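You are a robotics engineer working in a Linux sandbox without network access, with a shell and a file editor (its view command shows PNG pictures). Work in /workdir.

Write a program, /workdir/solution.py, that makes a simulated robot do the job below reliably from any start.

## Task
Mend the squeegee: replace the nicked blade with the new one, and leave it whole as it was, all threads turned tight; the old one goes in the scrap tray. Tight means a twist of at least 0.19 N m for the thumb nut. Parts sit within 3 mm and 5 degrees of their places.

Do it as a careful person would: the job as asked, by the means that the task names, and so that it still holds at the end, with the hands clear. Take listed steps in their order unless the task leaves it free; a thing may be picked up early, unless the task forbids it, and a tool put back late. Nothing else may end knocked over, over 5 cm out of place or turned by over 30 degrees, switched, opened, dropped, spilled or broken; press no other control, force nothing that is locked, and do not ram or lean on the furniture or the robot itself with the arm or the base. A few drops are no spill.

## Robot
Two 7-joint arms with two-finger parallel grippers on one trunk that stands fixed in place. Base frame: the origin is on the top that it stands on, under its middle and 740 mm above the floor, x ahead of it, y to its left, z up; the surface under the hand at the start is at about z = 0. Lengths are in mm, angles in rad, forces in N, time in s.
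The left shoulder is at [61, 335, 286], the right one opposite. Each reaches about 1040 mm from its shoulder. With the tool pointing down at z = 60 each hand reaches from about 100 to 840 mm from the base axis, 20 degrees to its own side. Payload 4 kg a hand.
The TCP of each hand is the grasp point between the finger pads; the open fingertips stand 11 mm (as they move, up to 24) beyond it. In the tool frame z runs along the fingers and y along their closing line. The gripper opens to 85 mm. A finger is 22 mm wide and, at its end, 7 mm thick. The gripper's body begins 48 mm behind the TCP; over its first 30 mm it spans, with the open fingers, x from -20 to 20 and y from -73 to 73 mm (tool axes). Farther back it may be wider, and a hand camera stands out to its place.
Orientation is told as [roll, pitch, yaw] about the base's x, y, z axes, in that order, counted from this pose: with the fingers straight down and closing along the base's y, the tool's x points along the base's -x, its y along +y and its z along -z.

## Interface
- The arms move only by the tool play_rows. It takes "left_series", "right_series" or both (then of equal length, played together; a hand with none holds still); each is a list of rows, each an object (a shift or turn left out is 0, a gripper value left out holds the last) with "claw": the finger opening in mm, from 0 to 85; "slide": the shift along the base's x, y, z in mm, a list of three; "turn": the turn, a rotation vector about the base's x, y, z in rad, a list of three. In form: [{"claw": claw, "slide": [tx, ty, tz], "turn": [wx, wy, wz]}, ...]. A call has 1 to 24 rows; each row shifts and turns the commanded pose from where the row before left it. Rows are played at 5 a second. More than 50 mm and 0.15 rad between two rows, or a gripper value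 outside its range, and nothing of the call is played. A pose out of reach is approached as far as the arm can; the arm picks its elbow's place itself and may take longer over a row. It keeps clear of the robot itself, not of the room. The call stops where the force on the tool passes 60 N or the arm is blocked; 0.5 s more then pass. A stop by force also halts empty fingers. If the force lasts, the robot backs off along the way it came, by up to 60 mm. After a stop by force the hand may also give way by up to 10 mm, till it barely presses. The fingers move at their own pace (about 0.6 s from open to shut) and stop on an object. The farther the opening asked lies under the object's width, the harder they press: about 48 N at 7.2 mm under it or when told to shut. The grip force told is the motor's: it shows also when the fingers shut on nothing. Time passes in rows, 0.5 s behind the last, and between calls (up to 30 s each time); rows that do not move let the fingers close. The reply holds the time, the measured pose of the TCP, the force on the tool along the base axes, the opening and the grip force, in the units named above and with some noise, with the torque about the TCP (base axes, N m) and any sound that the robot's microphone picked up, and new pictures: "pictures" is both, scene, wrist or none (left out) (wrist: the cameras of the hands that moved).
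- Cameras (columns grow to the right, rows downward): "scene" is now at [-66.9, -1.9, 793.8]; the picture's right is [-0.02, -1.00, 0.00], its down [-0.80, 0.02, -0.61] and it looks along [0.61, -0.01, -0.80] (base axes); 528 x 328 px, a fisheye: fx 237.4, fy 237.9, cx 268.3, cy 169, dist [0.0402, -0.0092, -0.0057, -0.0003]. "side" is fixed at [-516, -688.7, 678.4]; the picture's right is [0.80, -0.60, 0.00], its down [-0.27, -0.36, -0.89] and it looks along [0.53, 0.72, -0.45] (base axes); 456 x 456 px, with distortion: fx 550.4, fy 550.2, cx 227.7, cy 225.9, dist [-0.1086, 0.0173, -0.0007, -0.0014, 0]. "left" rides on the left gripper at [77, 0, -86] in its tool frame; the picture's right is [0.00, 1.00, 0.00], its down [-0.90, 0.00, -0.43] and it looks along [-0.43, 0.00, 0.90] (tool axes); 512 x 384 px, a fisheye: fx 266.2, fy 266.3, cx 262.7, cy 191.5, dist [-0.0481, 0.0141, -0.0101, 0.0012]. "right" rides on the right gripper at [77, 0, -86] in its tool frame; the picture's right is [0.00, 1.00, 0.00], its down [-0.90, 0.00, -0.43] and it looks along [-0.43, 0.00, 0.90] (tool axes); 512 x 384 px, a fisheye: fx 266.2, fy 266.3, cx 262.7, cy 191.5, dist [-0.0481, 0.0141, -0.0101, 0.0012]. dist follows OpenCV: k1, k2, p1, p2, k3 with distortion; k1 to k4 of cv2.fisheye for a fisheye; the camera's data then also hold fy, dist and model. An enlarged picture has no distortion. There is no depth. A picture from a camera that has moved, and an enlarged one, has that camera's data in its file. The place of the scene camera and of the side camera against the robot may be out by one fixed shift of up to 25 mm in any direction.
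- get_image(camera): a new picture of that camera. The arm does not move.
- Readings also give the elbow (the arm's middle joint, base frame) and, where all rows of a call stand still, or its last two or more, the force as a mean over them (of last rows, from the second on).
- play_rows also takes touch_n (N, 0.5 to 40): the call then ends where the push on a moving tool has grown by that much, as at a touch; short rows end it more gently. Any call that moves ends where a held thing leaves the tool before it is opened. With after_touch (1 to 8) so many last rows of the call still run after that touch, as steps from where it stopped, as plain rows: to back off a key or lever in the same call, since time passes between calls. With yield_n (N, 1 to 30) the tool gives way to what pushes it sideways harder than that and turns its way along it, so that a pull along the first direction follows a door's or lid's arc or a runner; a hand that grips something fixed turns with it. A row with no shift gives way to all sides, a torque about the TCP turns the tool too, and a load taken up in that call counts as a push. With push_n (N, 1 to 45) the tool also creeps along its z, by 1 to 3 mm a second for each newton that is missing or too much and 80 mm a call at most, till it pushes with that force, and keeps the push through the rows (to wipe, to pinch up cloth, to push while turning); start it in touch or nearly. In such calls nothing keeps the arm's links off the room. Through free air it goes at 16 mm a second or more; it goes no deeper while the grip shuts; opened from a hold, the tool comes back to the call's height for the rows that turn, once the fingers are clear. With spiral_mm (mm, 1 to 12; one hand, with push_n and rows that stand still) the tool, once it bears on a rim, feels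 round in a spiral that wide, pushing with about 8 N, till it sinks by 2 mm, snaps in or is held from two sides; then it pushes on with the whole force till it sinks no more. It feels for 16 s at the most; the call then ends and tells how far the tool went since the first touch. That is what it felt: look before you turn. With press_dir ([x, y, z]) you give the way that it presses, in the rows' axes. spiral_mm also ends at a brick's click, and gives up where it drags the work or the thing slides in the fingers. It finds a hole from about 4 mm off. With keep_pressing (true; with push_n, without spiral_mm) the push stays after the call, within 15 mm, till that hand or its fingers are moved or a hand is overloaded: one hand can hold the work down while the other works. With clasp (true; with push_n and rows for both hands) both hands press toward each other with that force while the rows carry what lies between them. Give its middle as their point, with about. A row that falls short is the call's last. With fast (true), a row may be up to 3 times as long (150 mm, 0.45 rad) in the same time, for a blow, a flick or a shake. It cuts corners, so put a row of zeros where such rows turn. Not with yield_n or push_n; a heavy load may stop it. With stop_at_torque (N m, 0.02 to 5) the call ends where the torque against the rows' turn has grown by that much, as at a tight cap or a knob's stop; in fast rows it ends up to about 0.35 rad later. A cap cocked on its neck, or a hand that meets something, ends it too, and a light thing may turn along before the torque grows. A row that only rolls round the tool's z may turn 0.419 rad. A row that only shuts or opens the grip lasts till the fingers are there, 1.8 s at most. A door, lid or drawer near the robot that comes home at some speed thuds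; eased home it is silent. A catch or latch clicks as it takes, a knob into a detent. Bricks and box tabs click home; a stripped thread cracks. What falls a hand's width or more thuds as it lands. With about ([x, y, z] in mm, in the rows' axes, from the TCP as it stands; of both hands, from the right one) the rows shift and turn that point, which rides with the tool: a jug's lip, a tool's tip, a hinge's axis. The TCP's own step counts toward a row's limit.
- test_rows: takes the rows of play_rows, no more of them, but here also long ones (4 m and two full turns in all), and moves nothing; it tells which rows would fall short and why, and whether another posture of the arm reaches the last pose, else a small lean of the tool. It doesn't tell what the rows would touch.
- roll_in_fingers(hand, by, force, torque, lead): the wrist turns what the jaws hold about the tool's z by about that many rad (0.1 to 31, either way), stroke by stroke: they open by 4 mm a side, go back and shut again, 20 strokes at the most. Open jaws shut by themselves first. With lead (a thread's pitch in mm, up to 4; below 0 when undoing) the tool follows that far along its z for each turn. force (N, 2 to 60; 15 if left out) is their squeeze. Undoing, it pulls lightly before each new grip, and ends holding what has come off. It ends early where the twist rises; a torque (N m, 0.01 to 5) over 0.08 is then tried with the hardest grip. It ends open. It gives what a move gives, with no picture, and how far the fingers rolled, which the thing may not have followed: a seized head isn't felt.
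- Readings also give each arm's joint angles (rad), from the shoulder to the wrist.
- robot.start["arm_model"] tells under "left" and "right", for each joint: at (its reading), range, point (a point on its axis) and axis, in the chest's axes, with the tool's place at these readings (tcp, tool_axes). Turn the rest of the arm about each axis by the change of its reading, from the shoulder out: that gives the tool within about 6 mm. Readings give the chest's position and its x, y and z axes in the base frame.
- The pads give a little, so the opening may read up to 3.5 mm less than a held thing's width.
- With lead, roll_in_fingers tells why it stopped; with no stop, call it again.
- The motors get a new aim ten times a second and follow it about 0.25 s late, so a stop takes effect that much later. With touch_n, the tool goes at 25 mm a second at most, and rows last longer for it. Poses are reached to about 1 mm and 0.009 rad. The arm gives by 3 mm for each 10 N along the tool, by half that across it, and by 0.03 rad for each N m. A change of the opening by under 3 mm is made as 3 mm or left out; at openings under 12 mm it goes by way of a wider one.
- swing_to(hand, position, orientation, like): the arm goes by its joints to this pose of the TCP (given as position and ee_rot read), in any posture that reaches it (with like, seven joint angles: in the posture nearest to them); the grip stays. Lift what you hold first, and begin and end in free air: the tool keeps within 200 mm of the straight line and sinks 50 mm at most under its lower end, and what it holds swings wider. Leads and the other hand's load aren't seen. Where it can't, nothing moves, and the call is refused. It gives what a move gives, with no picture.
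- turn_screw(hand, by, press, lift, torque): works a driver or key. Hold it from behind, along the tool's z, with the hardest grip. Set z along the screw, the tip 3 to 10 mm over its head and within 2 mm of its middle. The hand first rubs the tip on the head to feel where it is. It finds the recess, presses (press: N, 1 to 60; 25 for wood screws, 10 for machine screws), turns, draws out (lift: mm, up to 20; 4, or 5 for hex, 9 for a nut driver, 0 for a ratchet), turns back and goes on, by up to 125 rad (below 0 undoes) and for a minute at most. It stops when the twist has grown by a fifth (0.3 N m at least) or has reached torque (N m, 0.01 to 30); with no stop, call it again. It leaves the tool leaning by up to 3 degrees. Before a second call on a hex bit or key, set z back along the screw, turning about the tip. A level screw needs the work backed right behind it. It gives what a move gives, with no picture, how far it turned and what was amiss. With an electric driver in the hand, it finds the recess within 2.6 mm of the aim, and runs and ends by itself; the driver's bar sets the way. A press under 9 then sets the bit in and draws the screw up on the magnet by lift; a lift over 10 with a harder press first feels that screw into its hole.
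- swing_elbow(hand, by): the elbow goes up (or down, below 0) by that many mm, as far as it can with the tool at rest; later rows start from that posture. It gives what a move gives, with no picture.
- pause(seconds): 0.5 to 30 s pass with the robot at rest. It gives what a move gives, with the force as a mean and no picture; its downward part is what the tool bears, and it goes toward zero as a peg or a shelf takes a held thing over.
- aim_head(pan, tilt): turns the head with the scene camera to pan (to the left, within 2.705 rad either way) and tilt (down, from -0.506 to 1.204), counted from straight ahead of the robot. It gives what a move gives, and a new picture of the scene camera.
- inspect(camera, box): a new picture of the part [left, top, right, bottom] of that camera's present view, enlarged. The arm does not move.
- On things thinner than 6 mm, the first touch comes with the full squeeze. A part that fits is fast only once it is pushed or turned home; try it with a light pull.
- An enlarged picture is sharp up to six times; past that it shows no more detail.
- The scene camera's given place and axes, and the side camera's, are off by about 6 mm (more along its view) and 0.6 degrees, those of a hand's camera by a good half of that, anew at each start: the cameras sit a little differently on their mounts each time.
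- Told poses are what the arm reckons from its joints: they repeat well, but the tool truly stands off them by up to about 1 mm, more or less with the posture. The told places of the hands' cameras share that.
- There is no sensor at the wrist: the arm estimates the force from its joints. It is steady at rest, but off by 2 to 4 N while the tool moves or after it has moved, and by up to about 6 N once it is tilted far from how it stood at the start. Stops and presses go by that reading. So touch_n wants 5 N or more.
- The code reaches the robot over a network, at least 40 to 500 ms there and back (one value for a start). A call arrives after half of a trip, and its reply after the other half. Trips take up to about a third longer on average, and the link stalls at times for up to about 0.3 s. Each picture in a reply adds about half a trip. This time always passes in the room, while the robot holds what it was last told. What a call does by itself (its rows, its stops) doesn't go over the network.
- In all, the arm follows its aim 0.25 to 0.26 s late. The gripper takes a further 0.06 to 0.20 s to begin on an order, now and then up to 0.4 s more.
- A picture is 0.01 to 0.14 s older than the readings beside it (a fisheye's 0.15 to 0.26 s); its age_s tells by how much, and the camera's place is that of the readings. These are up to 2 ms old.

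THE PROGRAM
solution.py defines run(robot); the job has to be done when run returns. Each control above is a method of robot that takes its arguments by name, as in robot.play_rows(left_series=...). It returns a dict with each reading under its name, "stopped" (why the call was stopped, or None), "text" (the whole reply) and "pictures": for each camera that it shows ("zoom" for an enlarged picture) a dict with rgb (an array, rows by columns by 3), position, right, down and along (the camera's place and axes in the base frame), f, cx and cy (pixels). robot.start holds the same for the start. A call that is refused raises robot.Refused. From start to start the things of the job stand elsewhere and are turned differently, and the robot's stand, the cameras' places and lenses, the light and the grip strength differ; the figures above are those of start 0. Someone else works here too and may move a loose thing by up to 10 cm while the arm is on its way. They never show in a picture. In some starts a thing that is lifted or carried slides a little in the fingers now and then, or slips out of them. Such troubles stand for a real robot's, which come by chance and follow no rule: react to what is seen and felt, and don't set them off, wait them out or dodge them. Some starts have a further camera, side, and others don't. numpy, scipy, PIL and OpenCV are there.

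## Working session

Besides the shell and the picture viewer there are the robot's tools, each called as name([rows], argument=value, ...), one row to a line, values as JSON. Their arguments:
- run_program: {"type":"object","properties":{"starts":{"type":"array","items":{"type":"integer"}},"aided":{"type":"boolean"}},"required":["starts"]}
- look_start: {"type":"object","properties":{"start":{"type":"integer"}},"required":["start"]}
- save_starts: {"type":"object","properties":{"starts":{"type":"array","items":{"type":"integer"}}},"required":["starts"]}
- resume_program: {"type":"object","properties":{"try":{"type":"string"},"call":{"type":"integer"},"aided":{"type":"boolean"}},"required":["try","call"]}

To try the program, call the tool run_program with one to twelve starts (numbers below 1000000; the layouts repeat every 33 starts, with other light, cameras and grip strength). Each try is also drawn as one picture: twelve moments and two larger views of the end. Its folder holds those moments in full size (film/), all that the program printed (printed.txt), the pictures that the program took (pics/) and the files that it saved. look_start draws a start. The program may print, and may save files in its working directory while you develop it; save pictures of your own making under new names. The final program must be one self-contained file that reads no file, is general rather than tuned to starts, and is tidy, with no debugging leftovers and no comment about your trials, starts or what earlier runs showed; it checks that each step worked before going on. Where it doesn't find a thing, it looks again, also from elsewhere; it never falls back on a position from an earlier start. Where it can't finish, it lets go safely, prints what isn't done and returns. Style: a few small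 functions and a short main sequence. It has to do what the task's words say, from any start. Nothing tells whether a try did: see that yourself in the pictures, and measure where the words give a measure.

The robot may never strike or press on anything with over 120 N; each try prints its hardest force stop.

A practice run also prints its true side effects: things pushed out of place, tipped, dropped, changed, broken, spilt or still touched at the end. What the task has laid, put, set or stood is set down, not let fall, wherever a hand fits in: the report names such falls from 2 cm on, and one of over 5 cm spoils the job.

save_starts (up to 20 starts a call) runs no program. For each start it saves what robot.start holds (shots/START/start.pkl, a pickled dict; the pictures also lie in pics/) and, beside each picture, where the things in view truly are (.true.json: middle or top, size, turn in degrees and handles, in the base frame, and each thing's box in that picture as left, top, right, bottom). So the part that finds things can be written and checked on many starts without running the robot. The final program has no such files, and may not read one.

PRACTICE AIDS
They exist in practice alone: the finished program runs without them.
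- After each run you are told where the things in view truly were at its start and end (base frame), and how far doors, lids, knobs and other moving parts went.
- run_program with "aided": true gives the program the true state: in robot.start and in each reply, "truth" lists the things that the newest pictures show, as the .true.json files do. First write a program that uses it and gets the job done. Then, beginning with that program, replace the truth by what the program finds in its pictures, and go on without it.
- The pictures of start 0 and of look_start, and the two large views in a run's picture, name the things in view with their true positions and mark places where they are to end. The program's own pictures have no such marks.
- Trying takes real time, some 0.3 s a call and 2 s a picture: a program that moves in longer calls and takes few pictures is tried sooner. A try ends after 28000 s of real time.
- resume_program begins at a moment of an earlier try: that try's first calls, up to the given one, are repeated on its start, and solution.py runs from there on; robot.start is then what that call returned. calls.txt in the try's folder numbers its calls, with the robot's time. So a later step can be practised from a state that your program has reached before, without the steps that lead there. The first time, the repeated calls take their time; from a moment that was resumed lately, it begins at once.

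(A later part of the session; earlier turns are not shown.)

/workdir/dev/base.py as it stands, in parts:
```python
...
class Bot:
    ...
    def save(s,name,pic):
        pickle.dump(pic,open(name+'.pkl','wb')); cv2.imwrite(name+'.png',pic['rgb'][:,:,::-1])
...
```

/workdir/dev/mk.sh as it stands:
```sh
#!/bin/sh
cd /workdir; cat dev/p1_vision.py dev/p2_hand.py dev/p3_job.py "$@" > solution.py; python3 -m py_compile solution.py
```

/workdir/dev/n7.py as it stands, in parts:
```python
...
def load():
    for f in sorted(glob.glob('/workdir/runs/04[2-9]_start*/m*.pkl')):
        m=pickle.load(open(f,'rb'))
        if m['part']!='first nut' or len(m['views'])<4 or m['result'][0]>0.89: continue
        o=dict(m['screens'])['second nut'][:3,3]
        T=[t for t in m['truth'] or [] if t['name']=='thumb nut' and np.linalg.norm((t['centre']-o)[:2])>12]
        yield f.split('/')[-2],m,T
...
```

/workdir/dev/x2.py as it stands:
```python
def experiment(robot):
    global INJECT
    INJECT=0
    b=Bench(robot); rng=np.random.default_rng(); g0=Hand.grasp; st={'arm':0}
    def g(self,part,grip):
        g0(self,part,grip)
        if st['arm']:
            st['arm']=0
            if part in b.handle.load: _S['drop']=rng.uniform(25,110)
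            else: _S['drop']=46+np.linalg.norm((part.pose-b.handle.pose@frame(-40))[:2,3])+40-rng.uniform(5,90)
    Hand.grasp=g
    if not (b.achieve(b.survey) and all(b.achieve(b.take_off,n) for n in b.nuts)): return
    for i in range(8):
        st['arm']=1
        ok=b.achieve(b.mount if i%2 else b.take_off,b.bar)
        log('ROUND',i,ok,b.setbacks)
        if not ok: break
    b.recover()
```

```bash
cd /workdir; cp solution.py dev/bak/solution_044pre.py; cat dev/p9_debug.py; dev/mk.sh dev/p9_debug.py dev/x2.py; cat dev/barlog.py; cat dev/lg
```

```text
# ================= practice only =================
import pickle, traceback, time as _time
np.set_printoptions(precision=1, suppress=True, linewidth=220)
_LOG=open('log.txt','w'); _S={'n':0,'t':0,'truth':{},'calls':0}
def _N(p):
    n=numbers(p); n[3:]=np.degrees(n[3:]); return '['+' '.join('%.1f'%v for v in n)+']'
def _fmt(a):
    if isinstance(a,Part): return a.name
    if isinstance(a,Hand): return a.side
    if isinstance(a,View): return getattr(a,'tag','view')
    if isinstance(a,np.ndarray): return _N(a) if a.shape==(4,4) else ('' if a.size>6 else str(a))
    if isinstance(a,(list,tuple)): return '('+','.join(_fmt(x) for x in a)+')' if len(a)<=4 else ''
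    if isinstance(a,(float,np.floating)): return '%.2f'%a
    return getattr(a,'__name__',str(a))
def log(*a): print('%4d %6.1f'%(_S['calls'],_S['t']),*a,file=_LOG,flush=True)
def _trace(owner,name,before=False):
    f=getattr(owner,name) if owner else globals()[name]
    def g(*a,**k):
        args=' '.join(_fmt(x) for x in a if not isinstance(x,Bench))
        if before: log('>>',name,args)
        t=_time.process_time()
        try: r=f(*a,**k)
        except Trouble as e:
            if not getattr(e,'seen',0): log('!!! TROUBLE',name,e); e.seen=1
            raise
        t=_time.process_time()-t
        if not before: log('  ',name,args,'->',_fmt(r),'(%.1fs)'%t if t>1.5 else '')
        return r
    g.__name__=name; g.__doc__=f.__doc__
    setattr(owner,name,g) if owner else globals().__setitem__(name,g)
_trace(None,'spot')
_fit=fit
def fit(views,*a,**k):
    r=_fit(views,*a,**k)
    if len(views)==1: log('   fit',views[0].tag,_N(a[1]),'->',_fmt(r))
    return r
for _n in('feel','reaches','lower'): _trace(Hand,_n)
for _n in('grasp','release','park'): _trace(Hand,_n,True)
for _n,_f in list(vars(Bench).items()):
    if callable(_f) and _n[0]!='_' and _n not in('use','effort','hand_for','lookouts','sightings','look_for','grips','free_places','achieve','plans','under','clearance','hindrances','doubt'): _trace(Bench,_n,_n not in('find','take','measure','twist_tight','swing_room'))
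_measure=Bench.measure
def _m(self,part,guess):
    n=_S['n']; before=part.pose; r=_measure(self,part,guess)
    pickle.dump(dict(part=part.name,load=[p.name for p in part.load],guess=guess,before=before,views=range(n+1,_S['n']+1),result=r,truth=_S.get('now'),
        screens=[(p.name,p.pose) for p in self.parts if p is not part and p not in part.load]),open('m%03d.pkl'%(n+1),'wb'))
    return r
Bench.measure=_m
INJECT=0
_play=Hand.play; _grasp=Hand.grasp
def _g(self,part,grip):
    _grasp(self,part,grip); rng=_S.setdefault('rng',np.random.default_rng(int(abs(self.robot.start['pictures']['scene']['rgb'].sum()))))
    _S['drop']=rng.uniform(5,200 if part.round else 330) if rng.random()<INJECT else 1e9
def _p(self,rows,**o):
    if self.held and not o:
        for i,r in enumerate(rows):
            _S['drop']=_S.get('drop',1e9)-np.linalg.norm(r.get('slide',0))
            if _S['drop']<0:
                _S['drop']=1e9; log('!!! INJECT',self.held.name)
                rows=[*rows[:i],{**r,'claw':self.held.width+9},*rows[i+1:i+3],{}]
                if len(rows)>24: _play(self,rows[:-8]); rows=rows[-8:]
                break
    return _play(self,rows,**o)
Hand.play=_p; Hand.grasp=_g
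_vi=View.__init__
def _view(s,*a,**k):
    _vi(s,*a,**k); _S['n']+=1; s.tag='v%03d'%_S['n']
    p=dict(s.picture); p.update(hand=s.hand,gap=s.gap,mount=s.mount); pickle.dump(p,open(s.tag+'.pkl','wb'))
View.__init__=_view
class _Robot:
    def __init__(s,r): s.r=r; s.start=r.start; s.Refused=r.Refused; s.note(r.start)
    def note(s,rep):
        _S['t']=rep.get('time',_S['t']); ch=[]; _S['now']=rep.get('truth')
        for t in rep.get('truth') or []:
            if 'centre' in t and abs(t['centre'][1])<900 and t['name'] in('squeegee handle','clamp bar','thumb nut','nicked blade','new blade','blade rest','scrap tray','leaflet'):
                d='%s %d,%d,%d y%d t%d'%(t['name'],*t['centre'],t['yaw']+90,t['tilt']); h=_S['truth'].setdefault(t['name'],[])
                if d not in h[-(6 if 'nut' in d else 1):]: h.append(d); ch.append(d)
        if ch: log('      TRUE','; '.join(ch))
    def __getattr__(s,name):
        f=getattr(s.r,name)
        def g(**k):
            rep=f(**k); _S['calls']+=1; _S['t']=rep.get('time',_S['t'])
            if name=='play_rows':
                h=_S['h']='left' if 'left_series' in k else 'right'; o={a:b for a,b in k.items() if 'series' not in a}
                log('        .',h[0],len(k[h+'_series']),o or '',rep[h+'_position'],rep[h+'_ee_rot'],'F',rep[h+'_force'],'Tz',rep[h+'_wrist_torque'][2],'gap',rep[h+'_finger_gap'],rep[h+'_grasp_force'],'j',np.array(rep[h+'_joint angles'])[[0,1,2,6]],rep['stopped'] or '')
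            if name=='swing_to': log('   swing',rep[k['hand']+'_position'],rep[k['hand']+'_joint angles'])
            if name=='pause' and 'h' in _S and rep[_S['h']+'_finger_gap']<28: log('        pause F',rep[_S['h']+'_force'],'T',rep[_S['h']+'_wrist_torque'])
            x={a:b for a,b in rep.items() if a not in s.start and a!='truth' and 'mean' not in a and not any(w in a for w in('every row','joints allow','taken','stopped in'))}
            if x: log('      EXTRA',name,str(x)[:330])
            s.note(rep); return rep
        return g
_run=run
def run(robot):
    try: (globals().get('experiment') or _run)(_Robot(robot))
    except Exception: traceback.print_exc(file=_LOG); _LOG.flush(); raise
import sys,re,numpy as np
for d in sys.argv[1:]:
    print('==',d); H=None; B=None; last=None
    for l in open(d+'/log.txt'):
        for n,x,y,z,a,t in re.findall(r'(squeegee handle|clamp bar) (-?\d+),(-?\d+),(-?\d+) y(-?\d+) t(\d+)',l):
            v=np.array([x,y,z,a,t],float)
            if n[0]=='s': H=v
            else: B=v
        def rel(p):
            a=np.radians(H[3]); dx,dy=p[:2]-H[:2]; return 'u%d v%d'%(dx*np.cos(a)+dy*np.sin(a)+33,-dx*np.sin(a)+dy*np.cos(a))
        c=l.split()[0]
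        if 'ROUND' in l or 'INJECT' in l: print(c,' '.join(l.split()[2:]))
        elif 'measure clamp bar' in l:
            m=re.search(r'-> \(([\d.-]+),\[([^]]*)\]',l); p=np.array(m[2].split(),float); last='%s %s z%d r%d p%d'%(m[1],rel(p),p[2],p[3],p[4])
        elif 'find clamp bar' in l: f='%s true %s z%d dy%d t%d | seen %s'%(c,rel(B),B[2],(B[3]-H[3]+90)%180-90,B[4],last)
        elif '>> grasp' in l and 'bar' in l: g=np.array(re.search(r'\[([^]]*)\]',l)[1].split(),float); print(f,'| grip',l.split()[4][0],int(g[1]))
        elif 'TROUBLE' in l: print('     ',c,' '.join(l.split()[4:]).replace('the clamp bar','')[:40])
#!/bin/sh
# lg run from to [grep pattern] [width]
awk -v a=$2 -v b=$3 '$1>=a && $1<=b' /workdir/runs/$1/log.txt | grep -E "${4:-.}" | grep -v reaches | sed -E 's/^ *([0-9]+) +[0-9.]+/\1/; s/\{.touch_n.: 7\}/touch/; s/\{.push_n[^}]*\}/push/; s/,\[[^]]*\]\) *(\(.*s\))?$/)/; s/ j \[[^]]*\]//; s/ +/ /g; s/squeegee //; s/thumb //g; s/\.0\b//g; s/, /,/g' | cut -c1-${5:-170}
```

run_program(starts=[3,9,16], aided=true)

```text
start 3: the program ran to its end; ended at 5796 s after 3199 calls; force stops 0; side effects: none; picture: runs/044_start3/film.png
truly, at the start (base frame, mm): squeegee handle middle [232.0, 20.0, 18.0], turned -110.0 degrees; new blade middle [270.0, 279.0, 17.0], turned -123.0 degrees; clamp bar middle [201.0, 31.0, 25.0], turned -110.0 degrees; thumb nut middle [222.0, 89.0, 36.0], turned -110.0 degrees; thumb nut middle [180.0, -27.0, 36.0], turned -110.0 degrees; nicked blade middle [188.0, 36.0, 16.0], turned -110.0 degrees; scrap top [222.0, -299.0, 4.0], turned -102.0 degrees; leaflet middle [581.0, -22.0, 133.0], turned -96.0 degrees; blade rest middle [270.0, 279.0, 6.0], turned -123.0 degrees; scrap tray middle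 [222.0, -299.0, 15.0], turned -102.0 degrees
truly, at the end (base frame, mm): squeegee handle middle [233.0, 21.0, 18.0], turned -110.0 degrees; new blade middle [270.0, 279.0, 17.0], turned -123.0 degrees; clamp bar middle [193.0, 68.0, 36.0], turned -106.0 degrees; thumb nut middle [141.0, 171.0, 8.0], turned 140.0 degrees; thumb nut middle [366.0, -5.0, 8.0], turned 130.0 degrees; nicked blade middle [190.0, 37.0, 16.0], turned -110.0 degrees; scrap top [222.0, -299.0, 4.0], turned -102.0 degrees; cloud piece middle [344.0, -883.0, 12.0], turned -78.0 degrees; headland piece middle [232.0, -875.0, 12.0], turned -73.0 degrees; relief ink tin middle [620.0, -712.0, 35.0], turned -84.0 degrees; sky piece middle [329.0, -1004.0, 12.0], turned -99.0 degrees; relief ink tin middle [640.0, -832.0, 28.0], turned -67.0 degrees; hull piece middle [219.0, -1012.0, 12.0], turned -104.0 degrees
Setback: the clamp bar is not in the fingers.
Setback: the clamp bar is not in the fingers.
Setback: the clamp bar is nowhere to be seen.
Setback: the clamp bar is nowhere to be seen.
Setback: the clamp bar is not where it should be.
Setback: the clamp bar is not where it should be.
Setback: the clamp bar is nowhere to be seen.
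Setback: the clamp bar is nowhere to be seen.
Setback: the clamp bar is nowhere to be seen.
Setback: the clamp bar is not where it should be.
Setback: the clamp bar is nowhere to be seen.

start 9: the program ran to its end; ended at 5952 s after 3479 calls; force stops 0; side effects: none; picture: runs/044_start9/film.png
truly, at the start (base frame, mm): squeegee handle middle [412.0, 136.0, 18.0], turned -97.0 degrees; new blade middle [180.0, 217.0, 17.0], turned -79.0 degrees; clamp bar middle [379.0, 140.0, 25.0], turned -97.0 degrees; thumb nut middle [387.0, 202.0, 36.0], turned -97.0 degrees; thumb nut middle [372.0, 79.0, 36.0], turned -97.0 degrees; nicked blade middle [366.0, 142.0, 16.0], turned -97.0 degrees; scrap top [201.0, -131.0, 4.0], turned 156.0 degrees; leaflet middle [605.0, 43.0, 133.0], turned -89.0 degrees; scrap tray middle [201.0, -131.0, 15.0], turned 156.0 degrees; blade rest middle [180.0, 217.0, 6.0], turned -79.0 degrees
truly, at the end (base frame, mm): squeegee handle middle [412.0, 138.0, 18.0], turned -97.0 degrees; new blade middle [180.0, 217.0, 17.0], turned -79.0 degrees; clamp bar middle [401.0, 105.0, 27.0], turned -97.0 degrees; thumb nut middle [284.0, 251.0, 8.0], turned 135.0 degrees; thumb nut middle [332.0, -53.0, 8.0], turned 148.0 degrees; nicked blade middle [366.0, 144.0, 16.0], turned -97.0 degrees; scrap top [201.0, -131.0, 4.0], turned 156.0 degrees; cloud piece middle [344.0, -883.0, 12.0], turned -78.0 degrees; headland piece middle [232.0, -875.0, 12.0], turned -73.0 degrees; relief ink tin middle [620.0, -712.0, 35.0], turned -84.0 degrees; sky piece middle [330.0, -1004.0, 12.0], turned -99.0 degrees; hull piece middle [220.0, -1012.0, 12.0], turned -104.0 degrees; relief ink tin middle [640.0, -832.0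, 28.0], turned -67.0 degrees
Setback: the clamp bar is not in the fingers.
Setback: the clamp bar is nowhere to be seen.
Setback: the clamp bar is nowhere to be seen.
Setback: the clamp bar is nowhere to be seen.
Setback: the clamp bar is nowhere to be seen.
Setback: the clamp bar is nowhere to be seen.
Setback: the clamp bar is nowhere to be seen.
Setback: the clamp bar is nowhere to be seen.
Setback: the clamp bar is nowhere to be seen.
Setback: the clamp bar is not where it should be.

start 16: the program ran to its end; ended at 4206 s after 2280 calls; force stops 0; side effects: none; picture: runs/044_start16/film.png
truly, at the start (base frame, mm): squeegee handle middle [301.0, 48.0, 18.0], turned -17.0 degrees; new blade middle [307.0, 305.0, 17.0], turned -100.0 degrees; clamp bar middle [291.0, 16.0, 25.0], turned -17.0 degrees; thumb nut middle [232.0, 35.0, 36.0], turned -17.0 degrees; thumb nut middle [351.0, -2.0, 36.0], turned -17.0 degrees; nicked blade middle [288.0, 4.0, 16.0], turned -17.0 degrees; scrap top [301.0, -349.0, 4.0], turned -112.0 degrees; leaflet middle [544.0, -46.0, 133.0], turned -93.0 degrees; scrap tray middle [301.0, -349.0, 15.0], turned -112.0 degrees; screen ink pot middle [620.0, -488.0, 65.0], turned -102.0 degrees; blade rest middle [307.0, 305.0, 6.0], turned -100.0 degrees
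truly, at the end (base frame, mm): squeegee handle middle [300.0, 49.0, 18.0], turned -17.0 degrees; new blade middle [307.0, 305.0, 17.0], turned -100.0 degrees; clamp bar middle [286.0, 3.0, 36.0], turned -16.0 degrees; thumb nut middle [157.0, -48.0, 8.0], turned -129.0 degrees; thumb nut middle [301.0, -96.0, 8.0], turned -147.0 degrees; nicked blade middle [287.0, 5.0, 16.0], turned -18.0 degrees; scrap top [301.0, -349.0, 4.0], turned -112.0 degrees; cloud piece middle [344.0, -883.0, 12.0], turned -78.0 degrees; headland piece middle [232.0, -875.0, 12.0], turned -73.0 degrees; relief ink tin middle [620.0, -712.0, 35.0], turned -84.0 degrees; sky piece middle [330.0, -1004.0, 12.0], turned -99.0 degrees; relief ink tin middle [640.0, -832.0, 28.0], turned -67.0 degrees; hull piece middle [220.0, -1012.0, 12.0], turned -104.0 degrees
Setback: the clamp bar is not in the fingers.
Setback: something is in the fingers' way at the clamp bar.
Setback: the clamp bar is not in the fingers.
Setback: the clamp bar is nowhere to be seen.
Setback: the clamp bar is nowhere to be seen.
Setback: the clamp bar is not where it should be.
Setback: the clamp bar is not where it should be.
Setback: the clamp bar is nowhere to be seen.
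Setback: the clamp bar is not where it should be.
Setback: the clamp bar is nowhere to be seen.
Setback: the clamp bar is not where it should be.
```

```bash
cd /workdir/runs; python3 ../dev/barlog.py 044_start3 044_start9 044_start16 | cut -c1-170 | head -70; grep -n "measure clamp" 044_start16/log.txt | cut -c1-200 | head -20; diff ../dev/bak/p1_040.py ../dev/p1_vision.py; diff ../dev/bak/p3_040.py ../dev/p3_job.py
```

```text
== 044_start3
210 true u0 v1 z25 dy0 t0 | seen 0.94 u1 v0 z20 r0 p0 | grip r 0
218 !!! INJECT clamp bar
      219 lower  is not in the fingers
246 true u47 v57 z33 dy5 t1 | seen 0.93 u48 v57 z28 r0 p0 | grip r 75
259 ROUND 0 True 1
265 true u155 v188 z4 dy22 t0 | seen 0.90 u156 v187 z0 r0 p0 | grip r 0
279 !!! INJECT clamp bar
      280 bring  is not in the fingers
      660 locate  is nowhere to be seen
      1045 locate  is nowhere to be seen
1278 true u-20 v30 z36 dy4 t90 | seen 0.63 u75 v-292 z41 r-7 p0 | grip l 35
      1315 grasp  is not where it should be
1354 true u-20 v30 z36 dy4 t90 | seen 0.00 u183 v-269 z-3 r24 p22 | grip r 0
      1384 grasp  is not where it should be
      1813 locate  is nowhere to be seen
      2251 locate  is nowhere to be seen
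      2681 locate  is nowhere to be seen
2746 true u-20 v30 z36 dy4 t90 | seen 0.44 u321 v-42 z-3 r1 p0 | grip l 38
      2769 grasp  is not where it should be
      3194 locate  is nowhere to be seen
3197 ROUND 1 False 10
== 044_start9
211 true u0 v0 z25 dy0 t0 | seen 0.93 u0 v0 z20 r0 p0 | grip r 0
219 !!! INJECT clamp bar
      220 lower  is not in the fingers
      553 locate  is nowhere to be seen
      897 locate  is nowhere to be seen
      1289 locate  is nowhere to be seen
      1691 locate  is nowhere to be seen
      2087 locate  is nowhere to be seen
      2509 locate  is nowhere to be seen
      2897 locate  is nowhere to be seen
      3317 locate  is nowhere to be seen
3454 true u26 v-34 z27 dy0 t90 | seen 0.61 u-171 v-326 z37 r0 p-55 | grip l 41
      3471 grasp  is not where it should be
3477 ROUND 0 False 10
== 044_start16
203 true u0 v0 z25 dy0 t0 | seen 0.93 u0 v0 z20 r0 p0 | grip r 0
211 !!! INJECT clamp bar
      212 lower  is not in the fingers
240 true u29 v69 z30 dy14 t13 | seen 0.86 u31 v69 z26 r-3 p-13 | grip r 38
253 ROUND 0 True 1
259 true u93 v185 z4 dy66 t0 | seen 0.95 u93 v185 z0 r0 p0 | grip r 0
      271 grasp something is in the fingers' way a
306 true u151 v170 z4 dy66 t0 | seen 0.94 u152 v170 z0 r0 p0 | grip r 35
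323 !!! INJECT clamp bar
      324 lower  is not in the fingers
      654 locate  is nowhere to be seen
      1053 locate  is nowhere to be seen
1229 true u-15 v0 z36 dy1 t90 | seen 0.57 u101 v1 z10 r3 p-45 | grip r 0
      1268 grasp  is not where it should be
1308 true u-15 v0 z36 dy1 t90 | seen 0.43 u75 v-191 z2 r1 p0 | grip r -35
      1330 grasp  is not where it should be
      1738 locate  is nowhere to be seen
1777 true u-15 v0 z36 dy1 t90 | seen 0.30 u71 v-189 z16 r0 p0 | grip r -35
      1799 grasp  is not where it should be
      2205 locate  is nowhere to be seen
2250 true u-15 v0 z36 dy1 t90 | seen 0.44 u70 v-193 z3 r1 p0 | grip r 35
      2272 grasp  is not where it should be
2278 ROUND 1 False 10
232: 203  612.4    measure clamp bar [291.1 17.6 21.0 0.0 0.0 72.9] -> (0.93,[291.0 17.7 20.6 -0.4 0.0 72.9],[2.1 1.4 -2.0 0.1 0.2 0.2]) 
269: 228  666.7    measure clamp bar [211.2 102.0 0.0 0.0 0.0 109.2] -> (0.33,[211.0 100.2 8.3 -5.0 0.1 111.5],[2.1 1.4 -2.0 0.1 0.2 0.2]) 
275: 240  687.7    measure clamp bar [234.1 70.3 28.0 0.0 0.0 86.0] -> (0.86,[232.5 67.6 26.6 -3.3 -13.3 87.8],[2.1 1.4 -2.0 0.1 0.2 0.2]) 
308: 259  723.6    measure clamp bar [140.1 160.0 0.4 -0.1 0.2 139.4] -> (0.95,[140.3 161.5 -0.1 -0.3 0.2 139.0],[2.1 1.4 -2.0 0.1 0.2 0.2]) 
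341: 288  775.1    measure clamp bar [139.9 161.2 -0.1 0.0 0.0 138.7] -> (0.48,[138.6 174.6 0.3 0.2 -0.0 138.7],[2.1 1.4 -2.0 0.1 0.2 0.2]) 
347: 300  796.1    measure clamp bar [315.3 110.9 13.0 0.0 0.0 74.0] -> (0.51,[315.1 115.8 12.6 -7.2 -48.3 79.3],[2.1 1.4 -2.0 0.1 0.2 0.2]) 
350: 306  805.4    measure clamp bar [167.3 211.2 0.0 0.0 0.0 -44.0] -> (0.94,[171.8 212.7 -0.2 -0.2 0.0 138.8],[2.1 1.4 -2.0 0.1 0.2 0.2]) 
398: 342  866.9    measure clamp bar [292.5 17.8 0.0 0.0 0.0 72.9] -> (0.02,[292.5 17.8 0.0 0.0 0.0 72.9],[0.9 3.5 -5.4 0.4 -0.1 -0.2]) 
420: 370  917.3    measure clamp bar [244.6 -351.6 13.0 0.0 0.0 -20.0] -> (0.43,[253.7 -349.9 28.5 2.2 52.2 160.0],[2.1 1.4 -2.0 0.1 0.2 0.2]) 
423: 376  927.1    measure clamp bar [275.9 -313.8 28.0 0.0 0.0 -24.0] -> (0.44,[274.2 -314.6 33.1 -4.1 0.0 -21.9],[2.1 1.4 -2.0 0.1 0.2 0.2]) 
426: 382  936.8    measure clamp bar [271.3 -311.7 13.0 0.0 0.0 -24.0] -> (0.42,[272.2 -312.7 22.2 -1.3 0.0 157.2],[2.1 1.4 -2.0 0.1 0.2 0.2]) 
429: 388  947.0    measure clamp bar [246.1 -359.0 0.0 0.0 0.0 -22.0] -> (0.48,[246.4 -357.0 4.3 6.5 -0.1 160.0],[2.1 1.4 -2.0 0.1 0.2 0.2]) 
447: 414  992.3    measure clamp bar [317.6 107.4 13.0 0.0 0.0 76.0] -> (0.26,[313.6 111.6 11.8 -0.5 -0.0 76.1],[0.9 3.5 -5.4 0.4 -0.1 -0.2]) 
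450: 420 1003.8    measure clamp bar [262.6 -51.4 28.0 0.0 0.0 84.0] -> (0.26,[273.2 -46.7 37.2 9.5 -0.2 89.5],[0.9 3.5 -5.4 0.4 -0.1 -0.2]) 
453: 426 1013.8    measure clamp bar [255.8 -53.6 13.0 0.0 0.0 82.0] -> (0.22,[239.4 -57.4 41.4 -25.8 -0.0 82.8],[0.9 3.5 -5.4 0.4 -0.1 -0.2]) 
463: 442 1040.4    measure clamp bar [344.1 111.9 13.0 0.0 0.0 74.0] -> (0.38,[345.3 106.9 7.3 0.3 0.0 72.9],[0.9 3.5 -5.4 0.4 -0.1 -0.2]) 
466: 448 1050.3    measure clamp bar [346.0 107.9 0.0 0.0 0.0 72.0] -> (0.39,[345.4 106.9 7.7 -0.9 0.0 73.0],[0.9 3.5 -5.4 0.4 -0.1 -0.2]) 
469: 454 1060.7    measure clamp bar [347.7 112.7 13.0 0.0 0.0 80.0] -> (0.31,[345.5 107.4 12.3 6.0 -0.0 79.6],[0.9 3.5 -5.4 0.4 -0.1 -0.2]) 
484: 474 1097.8    measure clamp bar [315.9 113.4 13.0 0.0 0.0 76.0] -> (0.50,[317.8 115.8 14.2 -2.5 -44.4 75.2],[2.1 1.4 -2.0 0.1 0.2 0.2]) 
487: 480 1107.6    measure clamp bar [316.3 130.2 28.0 0.0 0.0 88.0] -> (0.33,[317.7 125.8 29.0 -6.1 -0.2 86.6],[2.1 1.4 -2.0 0.1 0.2 0.2]) 
21a22
> NUT_HEAD = 10.5             # from the end of a nut's collar to the middle of its knurled head
28a30
> COARSE = (12, 8, 5, 3, 1.5)                                 # how far edges are sought in the rounds of a fit
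140,142c142,144
<         """By how much it leans more steeply than a hand can."""
<         pitch = numbers(self.pose)[4]
<         return pitch - np.clip(pitch, -0.45, 0.45)
---
>         """By how much it leans more steeply than a hand will set right in one go."""
>         pitch = np.arctan2(-self.pose[2, 0], self.pose[2, 2])
>         return pitch - np.clip(pitch, -0.45, 0.45 if pitch < 2 else 1.27)
146,147c148,149
<         """From its own frame to that of a box round it which leans no more than a hand can."""
<         depth = self.width * abs(np.sin(self.steep)) + self.height * np.cos(self.steep)
---
>         """The pose of a box round it which leans that much less; this box is what a hand carries."""
>         depth = self.width * abs(np.sin(self.steep)) + self.height * abs(np.cos(self.steep))
149c151
<         return self.middle @ tilt @ np.linalg.inv(self.middle)
---
>         return self.pose @ self.middle @ tilt @ np.linalg.inv(self.middle)
269c271
<     points = np.c_[outline[:, :2], np.where(facing, outline[:, 4], outline[:, 5])]
---
>     points = np.c_[outline[:, :2], np.where(facing == (eye[2] > outline[:, 4]), outline[:, 4], outline[:, 5])]
325a328,378
> 
> 
> def fit_oblong(views, part, guess, calibrate):
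>     """Fit a part that may lie either way round: its agreement, its pose and the mount of the camera."""
>     fits = []
>     for free in {tuple(np.minimum(part.free, GRIPPED)), part.free}:
>         for way in (guess, guess @ part.face.half_turn):
>             pose, agreed = fit(views, part.outline, way, free, COARSE, calibrate)
>             plain = 0.02 * pose[:3, 0] @ part.pose[:3, 0] * (not calibrate) - 0.12 * (free == LOOSE)
>             possible = pose[2, 2] > 0.55 and part.corners(pose)[:, 2].min() > -9
>             fits.append(((agreed + plain) * possible, pose, views[0].mount))
>     return max(fits, key=first)
> 
> 
> def lying(pose, pitch, yaw):
>     """A nut's pose, given this pitch and yaw about the middle of its head."""
>     return frame(*apply(pose, (0, 0, NUT_HEAD)), pitch=pitch, yaw=yaw) @ frame(z=-NUT_HEAD)
> 
> 
> def collar_score(view, pose):
>     """How much of a black collar the view shows where a nut at this pose has it; middling if it is hidden."""
>     if unit(relative(pose, view.eye)[:3, 3])[2] > 0.4:
>         return 0.37
>     circles = [ring(0, 5.5, z, z)[:, [0, 1, 4]] for z in (1, NUT_HEAD)]
>     collar, head = view.sample(view.project(apply(pose, circles))).mean((1, 2))
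>     return agreement(view, ring(0, 7, 0, 0, 48), pose) - max(0, collar - head - 0.4)
> 
> 
> def fit_nut(views, nut, guess):
>     """The same for a nut. It may have fallen over, but it takes more than two views to tell a tilt."""
>     def fit_from(start, reaches, pitch=0.0, yaw=numbers(guess)[5]):
>         pose, agreed = fit(views, nut.outline, lying(start, pitch, yaw), LOOSE if pitch else UPRIGHT, reaches)
>         return agreed - 0.12 * (pitch > 0), pose, views[0].mount
> 
>     best, tilts = fit_from(guess, COARSE), [(), *product((0.8, 1.5), np.arange(7) * 0.9)]
>     for reaches in (COARSE, COARSE[2:], (3, 3, 1.5)):
>         if best[0] < 0.89 and len(views) > 2:
>             best = max(best, *(fit_from(best[1], reaches, *tilt) for tilt in tilts), key=first)
>     return best
> 
> 
> def way_up(views, pose, heading):
>     """A nut's pose with its collar where the views show it, tilted about its y; upside down it gets the heading."""
>     flipped = pose @ frame(z=2 * NUT_HEAD, pitch=np.pi)
>     on_stud = pose[2, 2] > 0.98 and pose[2, 3] > NUT_SEAT - 2
>     if not on_stud and sum(collar_score(view, flipped) - collar_score(view, pose) for view in views) > 0:
>         pose = flipped
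>     x, y, z = pose[:3, 2]
>     if abs(z) < 0.98:
>         return lying(pose, np.arccos(z), np.arctan2(y, x))
>     return lying(pose, 0, numbers(pose)[5]) if z > 0 else lying(pose, 3.14, heading)
75,85c75,86
<         calibrate = self.hand.mount is None
<         stances = [(-2.2, -50), (-0.8, 0), (0.8, 0), (2.2, 50)] if calibrate else [(-0.8, 0), (0.8, 0)]
<         views = [self.look_for(part, guess @ part.face.middle, 90 + part.length / 4, *each) for each in stances]
<         fits = []
<         for free in {tuple(np.minimum(part.free, GRIPPED)), part.free}:
<             for way in (guess, guess @ part.face.half_turn):
<                 pose, agreed = fit(views, part.outline, way, free, (12, 8, 5, 3, 1.5), calibrate)
<                 plain = 0.02 * pose[:3, 0] @ part.pose[:3, 0] * (not calibrate) - 0.12 * (free == LOOSE)
<                 possible = pose[2, 2] > 0.55 and part.corners(pose)[:, 2].min() > -9
<                 fits.append(((agreed + plain) * possible, pose, views[0].mount))
<         return max(fits, key=first)
---
>         def look(stances):
>             return [self.look_for(part, guess @ part.face.middle, 90 + part.length / 4, *each) for each in stances]
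> 
>         calibrate, around = self.hand.mount is None, [(-2.2, -50), (-0.8, 0), (0.8, 0), (2.2, 50)]
>         views = look(around if calibrate else around[1:3])
>         if not part.round:
>             return fit_oblong(views, part, guess, calibrate)
>         if self.setbacks or fit_nut(views, part, guess)[0] < 0.89:
>             views += look([around[3], around[0]])
>         agreed, pose, mount = fit_nut(views, part, guess)
>         inward = np.copysign(np.pi / 2, -pose[1, 3]) + np.sin(2.4 * self.setbacks)
>         return agreed, way_up(views, pose, inward), mount
150,151c151,152
<         for turn in (0,) if part.round else np.linspace(-1.5, 1.5, 11):
<             heading = frame(yaw=numbers(self.handle.pose if part.round else part.pose)[5] + turn)
---
>         for turn in (0,) if part.round and not part.steep else np.linspace(-1.5, 1.5, 11):
>             heading = frame(yaw=numbers(part.righted)[5] + turn)
174c175
<             place = part.righted @ part.middle @ (frame(yaw=shift / 63) if part.round else frame(y=shift))
---
>             place = frame(yaw=np.pi / 2 if part.steep else shift / 63) if part.round else part.middle @ frame(y=shift)
177c178
<             yield oddness + 2.5 * self.hindrances(part, part.pose @ grip), grip
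---
>             yield oddness + 2.5 * self.hindrances(part, part.righted @ grip), grip
183c184
<                 pick = part.pose @ grip
---
>                 pick = part.righted @ grip
194c195
<             way = [part.aloft(part.pose), part.pose, part.aloft(part.pose), part.aloft(goal), goal]
---
>             way = [part.aloft(part.righted), part.righted, part.aloft(part.righted), part.aloft(goal), goal]
234c235
<         goal = self.take(part, [place @ np.linalg.inv(part.righted) for place in self.free_places(part)])
---
>         goal = self.take(part, self.free_places(part))
```

```bash
cd /workdir/runs; for d in */; do d=${d%/}; if [ -f $d/log.txt ]; then n=$(grep -c "INJECT clamp" $d/log.txt); m=$(grep -c "clamp bar is not in the fingers" $d/log.txt); if [ $m -gt 0 ]; then echo $d inj $n lost $m tilts: $(grep -o "clamp bar [-0-9,]* y[-0-9]* t[0-9]*" $d/log.txt | sed 's/.* t//' | awk '$1>25' | uniq | tr '\n' ' ' | cut -c1-120); fi; fi; done; echo; grep -l "clamp bar is not in the fingers" */printed.txt | tr '\n' ' '; ../dev/lg 044_start9 215 222; ../dev/lg 044_start3 276 282;  ../dev/lg 044_start16 320 326
```

```text
022_start21 inj 3 lost 3 tilts:
022_start22 inj 1 lost 2 tilts: 34 32 33 32
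022_start24 inj 1 lost 1 tilts: 32
022_start27 inj 1 lost 1 tilts:
023_start29 inj 0 lost 1 tilts:
023_start35 inj 0 lost 3 tilts: 40 27
023_start37 inj 0 lost 1 tilts:
024_start129 inj 0 lost 1 tilts:
028_start110 inj 1 lost 1 tilts: 138
028_start113 inj 2 lost 3 tilts: 51
028_start96 inj 1 lost 1 tilts:
032_start110 inj 1 lost 3 tilts: 41 90
032_start113 inj 1 lost 3 tilts: 32 33 92 90
032_start142 inj 1 lost 1 tilts: 152 151 150
032_start96 inj 6 lost 6 tilts:
033_start110 inj 2 lost 3 tilts: 54 52 117
033_start113 inj 1 lost 1 tilts: 142
033_start141 inj 1 lost 1 tilts: 90
033_start96 inj 8 lost 8 tilts:
034_start203 inj 0 lost 1 tilts:
035_start209 inj 0 lost 1 tilts:
036_start224 inj 0 lost 1 tilts:
037_start239 inj 0 lost 1 tilts:
039_start272 inj 0 lost 1 tilts:
044_start16 inj 2 lost 2 tilts: 88 90
044_start3 inj 2 lost 2 tilts: 101 90
044_start9 inj 1 lost 1 tilts: 90

022_start21/printed.txt 022_start22/printed.txt 022_start24/printed.txt 022_start27/printed.txt 023_start29/printed.txt 023_start35/printed.txt 023_start37/printed.txt 024_start129/printed.txt 028_start110/printed.txt 028_start113/printed.txt 028_start96/printed.txt 032_start110/printed.txt 032_start113/printed.txt 032_start142/printed.txt 032_start96/printed.txt 033_start110/printed.txt 033_start113/printed.txt 033_start141/printed.txt 033_start96/printed.txt 034_start203/printed.txt 035_start209/printed.txt 036_start224/printed.txt 037_start239/printed.txt 039_start272/printed.txt 040_start295/printed.txt 044_start16/printed.txt 044_start3/printed.txt 044_start9/printed.txt 215 fit v042 [379.7 142.1 20.3 0 0 -7.3] -> ([379.6 141.4 20.3 0 0 -7.3],0.81)
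216 . r 3 [379.9,142,64.4] [-0.002,-0.002,-1.696] F [-0.2,0.1,1.2] Tz 0.09 gap 39.7 0.1 
217 . r 10 touch [379.5,141.9,44.5] [-0.002,0,-1.696] F [-1,-0.9,1.4] Tz -0.02 gap 39.7 0.1 
217 feel right [379.6 141.4 45.2 0 0 82.7] -> -0.66 
218 . r 2 [379.4,141.9,44.5] [-0.002,0,-1.696] F [-1.3,-0.9,2.1] Tz -0.06 gap 29.9 41.8 
218 >> lift_off clamp bar
219 . r 7 [380,141.5,70.6] [-0.002,0,-1.696] F [-0.4,-0.1,-0.6] Tz -0.04 gap 29.9 42.4 
219 TRUE clamp bar 380,142,51 y-7 t0
219 take clamp bar -> [427.1 -149.5 0 0 0 9.9] (3.5s)
219 >> land [427.1 -149.5 0 0 0 9.9]
219 !!! INJECT clamp bar
220 . r 6 [391.8,69.4,70.1] [0,0.002,-1.623] F [0.2,0.3,1.1] Tz 0.04 gap 39.1 0.1 
220 TRUE clamp bar 401,105,27 y-7 t90; nicked blade 366,144,16 y-7 t0
220 !!! TROUBLE lower the clamp bar is not in the fingers
220 >> recover 
221 . r 3 [391.7,69.2,74.1] [0,0.002,-1.623] F [0.4,0.8,0.7] Tz -0.06 gap 50.5 0 
221 >> park right
222 . r 14 [392.1,68.8,340.9] [0.002,0.002,-1.623] F [-0.4,-0.5,0.4] Tz -0.02 gap 50.5 0.2 
276 . r 3 [413,154.6,44] [-0.002,-0.002,-1.527] F [-0.2,-0.1,0.2] Tz -0.28 gap 40.3 0 
277 . r 10 touch [413.5,154.9,24] [0,-0.002,-1.527] F [-0.5,0,0.4] Tz -0.37 gap 40.3 0 
277 feel right [413.3 155 23.9 0 0 92.4] -> 0.11 
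278 . r 2 [413.4,154.9,24.2] [-0.002,-0.002,-1.527] F [-0.7,-0.1,0.6] Tz -0.43 gap 29.9 43 
278 >> lift_off clamp bar
279 . r 12 [413.3,154.6,71.2] [0,0,-1.527] F [-0.3,0.8,-3.6] Tz -0.23 gap 29.9 42.9 
279 TRUE clamp bar 413,155,51 y2 t0
279 take clamp bar ([202.3 32.6 21 0 0 -20.2]) -> [202.3 32.6 21 0 0 -20.2] 
279 !!! INJECT clamp bar
280 . r 20 [164.1,45.9,71.3] [0.005,0.002,-1.925] F [1,0.3,-0.8] Tz -0.33 gap 39.2 0 
280 TRUE clamp bar 189,70,36 y-16 t101; nicked blade 189,37,17 y-20 t4
280 !!! TROUBLE bring the clamp bar is not in the fingers
280 >> recover 
281 . r 3 [164.2,46,74.8] [0.005,0,-1.925] F [0,-0.2,-1] Tz -0.29 gap 50.4 0.1 
281 TRUE clamp bar 193,68,36 y-16 t90; nicked blade 190,37,16 y-20 t0
281 >> park right
282 . r 14 [164,45.6,339.5] [0.003,0.002,-1.925] F [-0.4,0.1,-1.2] Tz -0.33 gap 50.4 0 
320 . r 12 [149,186.5,72] [0,0,-2.29] F [-1.1,-0.2,-2.6] Tz -0.12 gap 29.9 40.8 
320 TRUE clamp bar 172,213,51 y139 t0
320 take clamp bar ([290.6 18 21 0 0 72.3]) -> [290.6 18 21 0 0 72.3] 
321 . r 15 [244.7,-10.6,71.6] [0,0.003,2.833] F [0.1,0.2,-2.7] Tz -0.14 gap 29.9 40.6 
321 TRUE clamp bar 278,-21,51 y73 t0
323 fit v066 [277.8 -20.5 46.6 -0.3 -0.1 72.5] -> ([277.6 -20.6 47.7 -0 -0.1 72.4],0.84)
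323 fit v066 [290.6 18 0 0 0 72.3] -> ([292.1 18.2 0 0 0 72.9],0.72)
323 >> land [292.1 18.2 21 0 0 72.9]
323 !!! INJECT clamp bar
324 . r 4 [259.2,27.9,70.9] [0.001,0.005,2.843] F [-0.5,-0.7,-0.8] Tz -0.04 gap 39.1 0.6 
324 TRUE clamp bar 286,3,36 y74 t88
324 !!! TROUBLE lower the clamp bar is not in the fingers
324 >> recover 
325 . r 3 [258.8,28,74.4] [0,0.005,2.843] F [-0.6,0,-1.4] Tz -0.03 gap 50.5 0 
325 TRUE clamp bar 286,3,36 y74 t90
325 >> park right
326 . r 14 [259.2,27.9,341.1] [-0.002,0.007,2.843] F [-0.4,0.4,-1.1] Tz 0.06 gap 50.5 0 
```

```bash
cd /workdir/runs; cat > /tmp/v.py <<'E'
import pickle,sys,glob,numpy as np
from PIL import Image
rows=[]
for d,lo in (('044_start3',280),('044_start9',220),('044_start16',324)):
    ms=sorted(glob.glob(d+'/m*.pkl'),key=lambda s:int(s.split('/m')[1][:-4]))
    for m in ms:
        M=pickle.load(open(m,'rb'))
        t=[x for x in (M['truth'] or []) if x['name']=='clamp bar']
        if M['part']=='clamp bar' and t and t[0]['tilt']>80:
            v=list(M['views']); print(d,m,v,t[0]['centre'],t[0]['yaw'],M['result'][0])
            rows.append(np.hstack([pickle.load(open(d+'/v%03d.pkl'%i,'rb'))['rgb'] for i in (v[0],v[1]+1,v[1]+2)])); break
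Image.fromarray(np.vstack(rows)).save('/tmp/a.png')
E
python3 /tmp/v.py
```

```text
044_start3 044_start3/m055.pkl [55, 56] [193.0, 68.0, 36.0] -106.0 0.259966208346507
044_start9 044_start9/m043.pkl [43, 44] [401.0, 105.0, 27.0] -97.0 0.0
044_start16 044_start16/m067.pkl [67, 68] [286.0, 3.0, 36.0] -16.0 0.02
```

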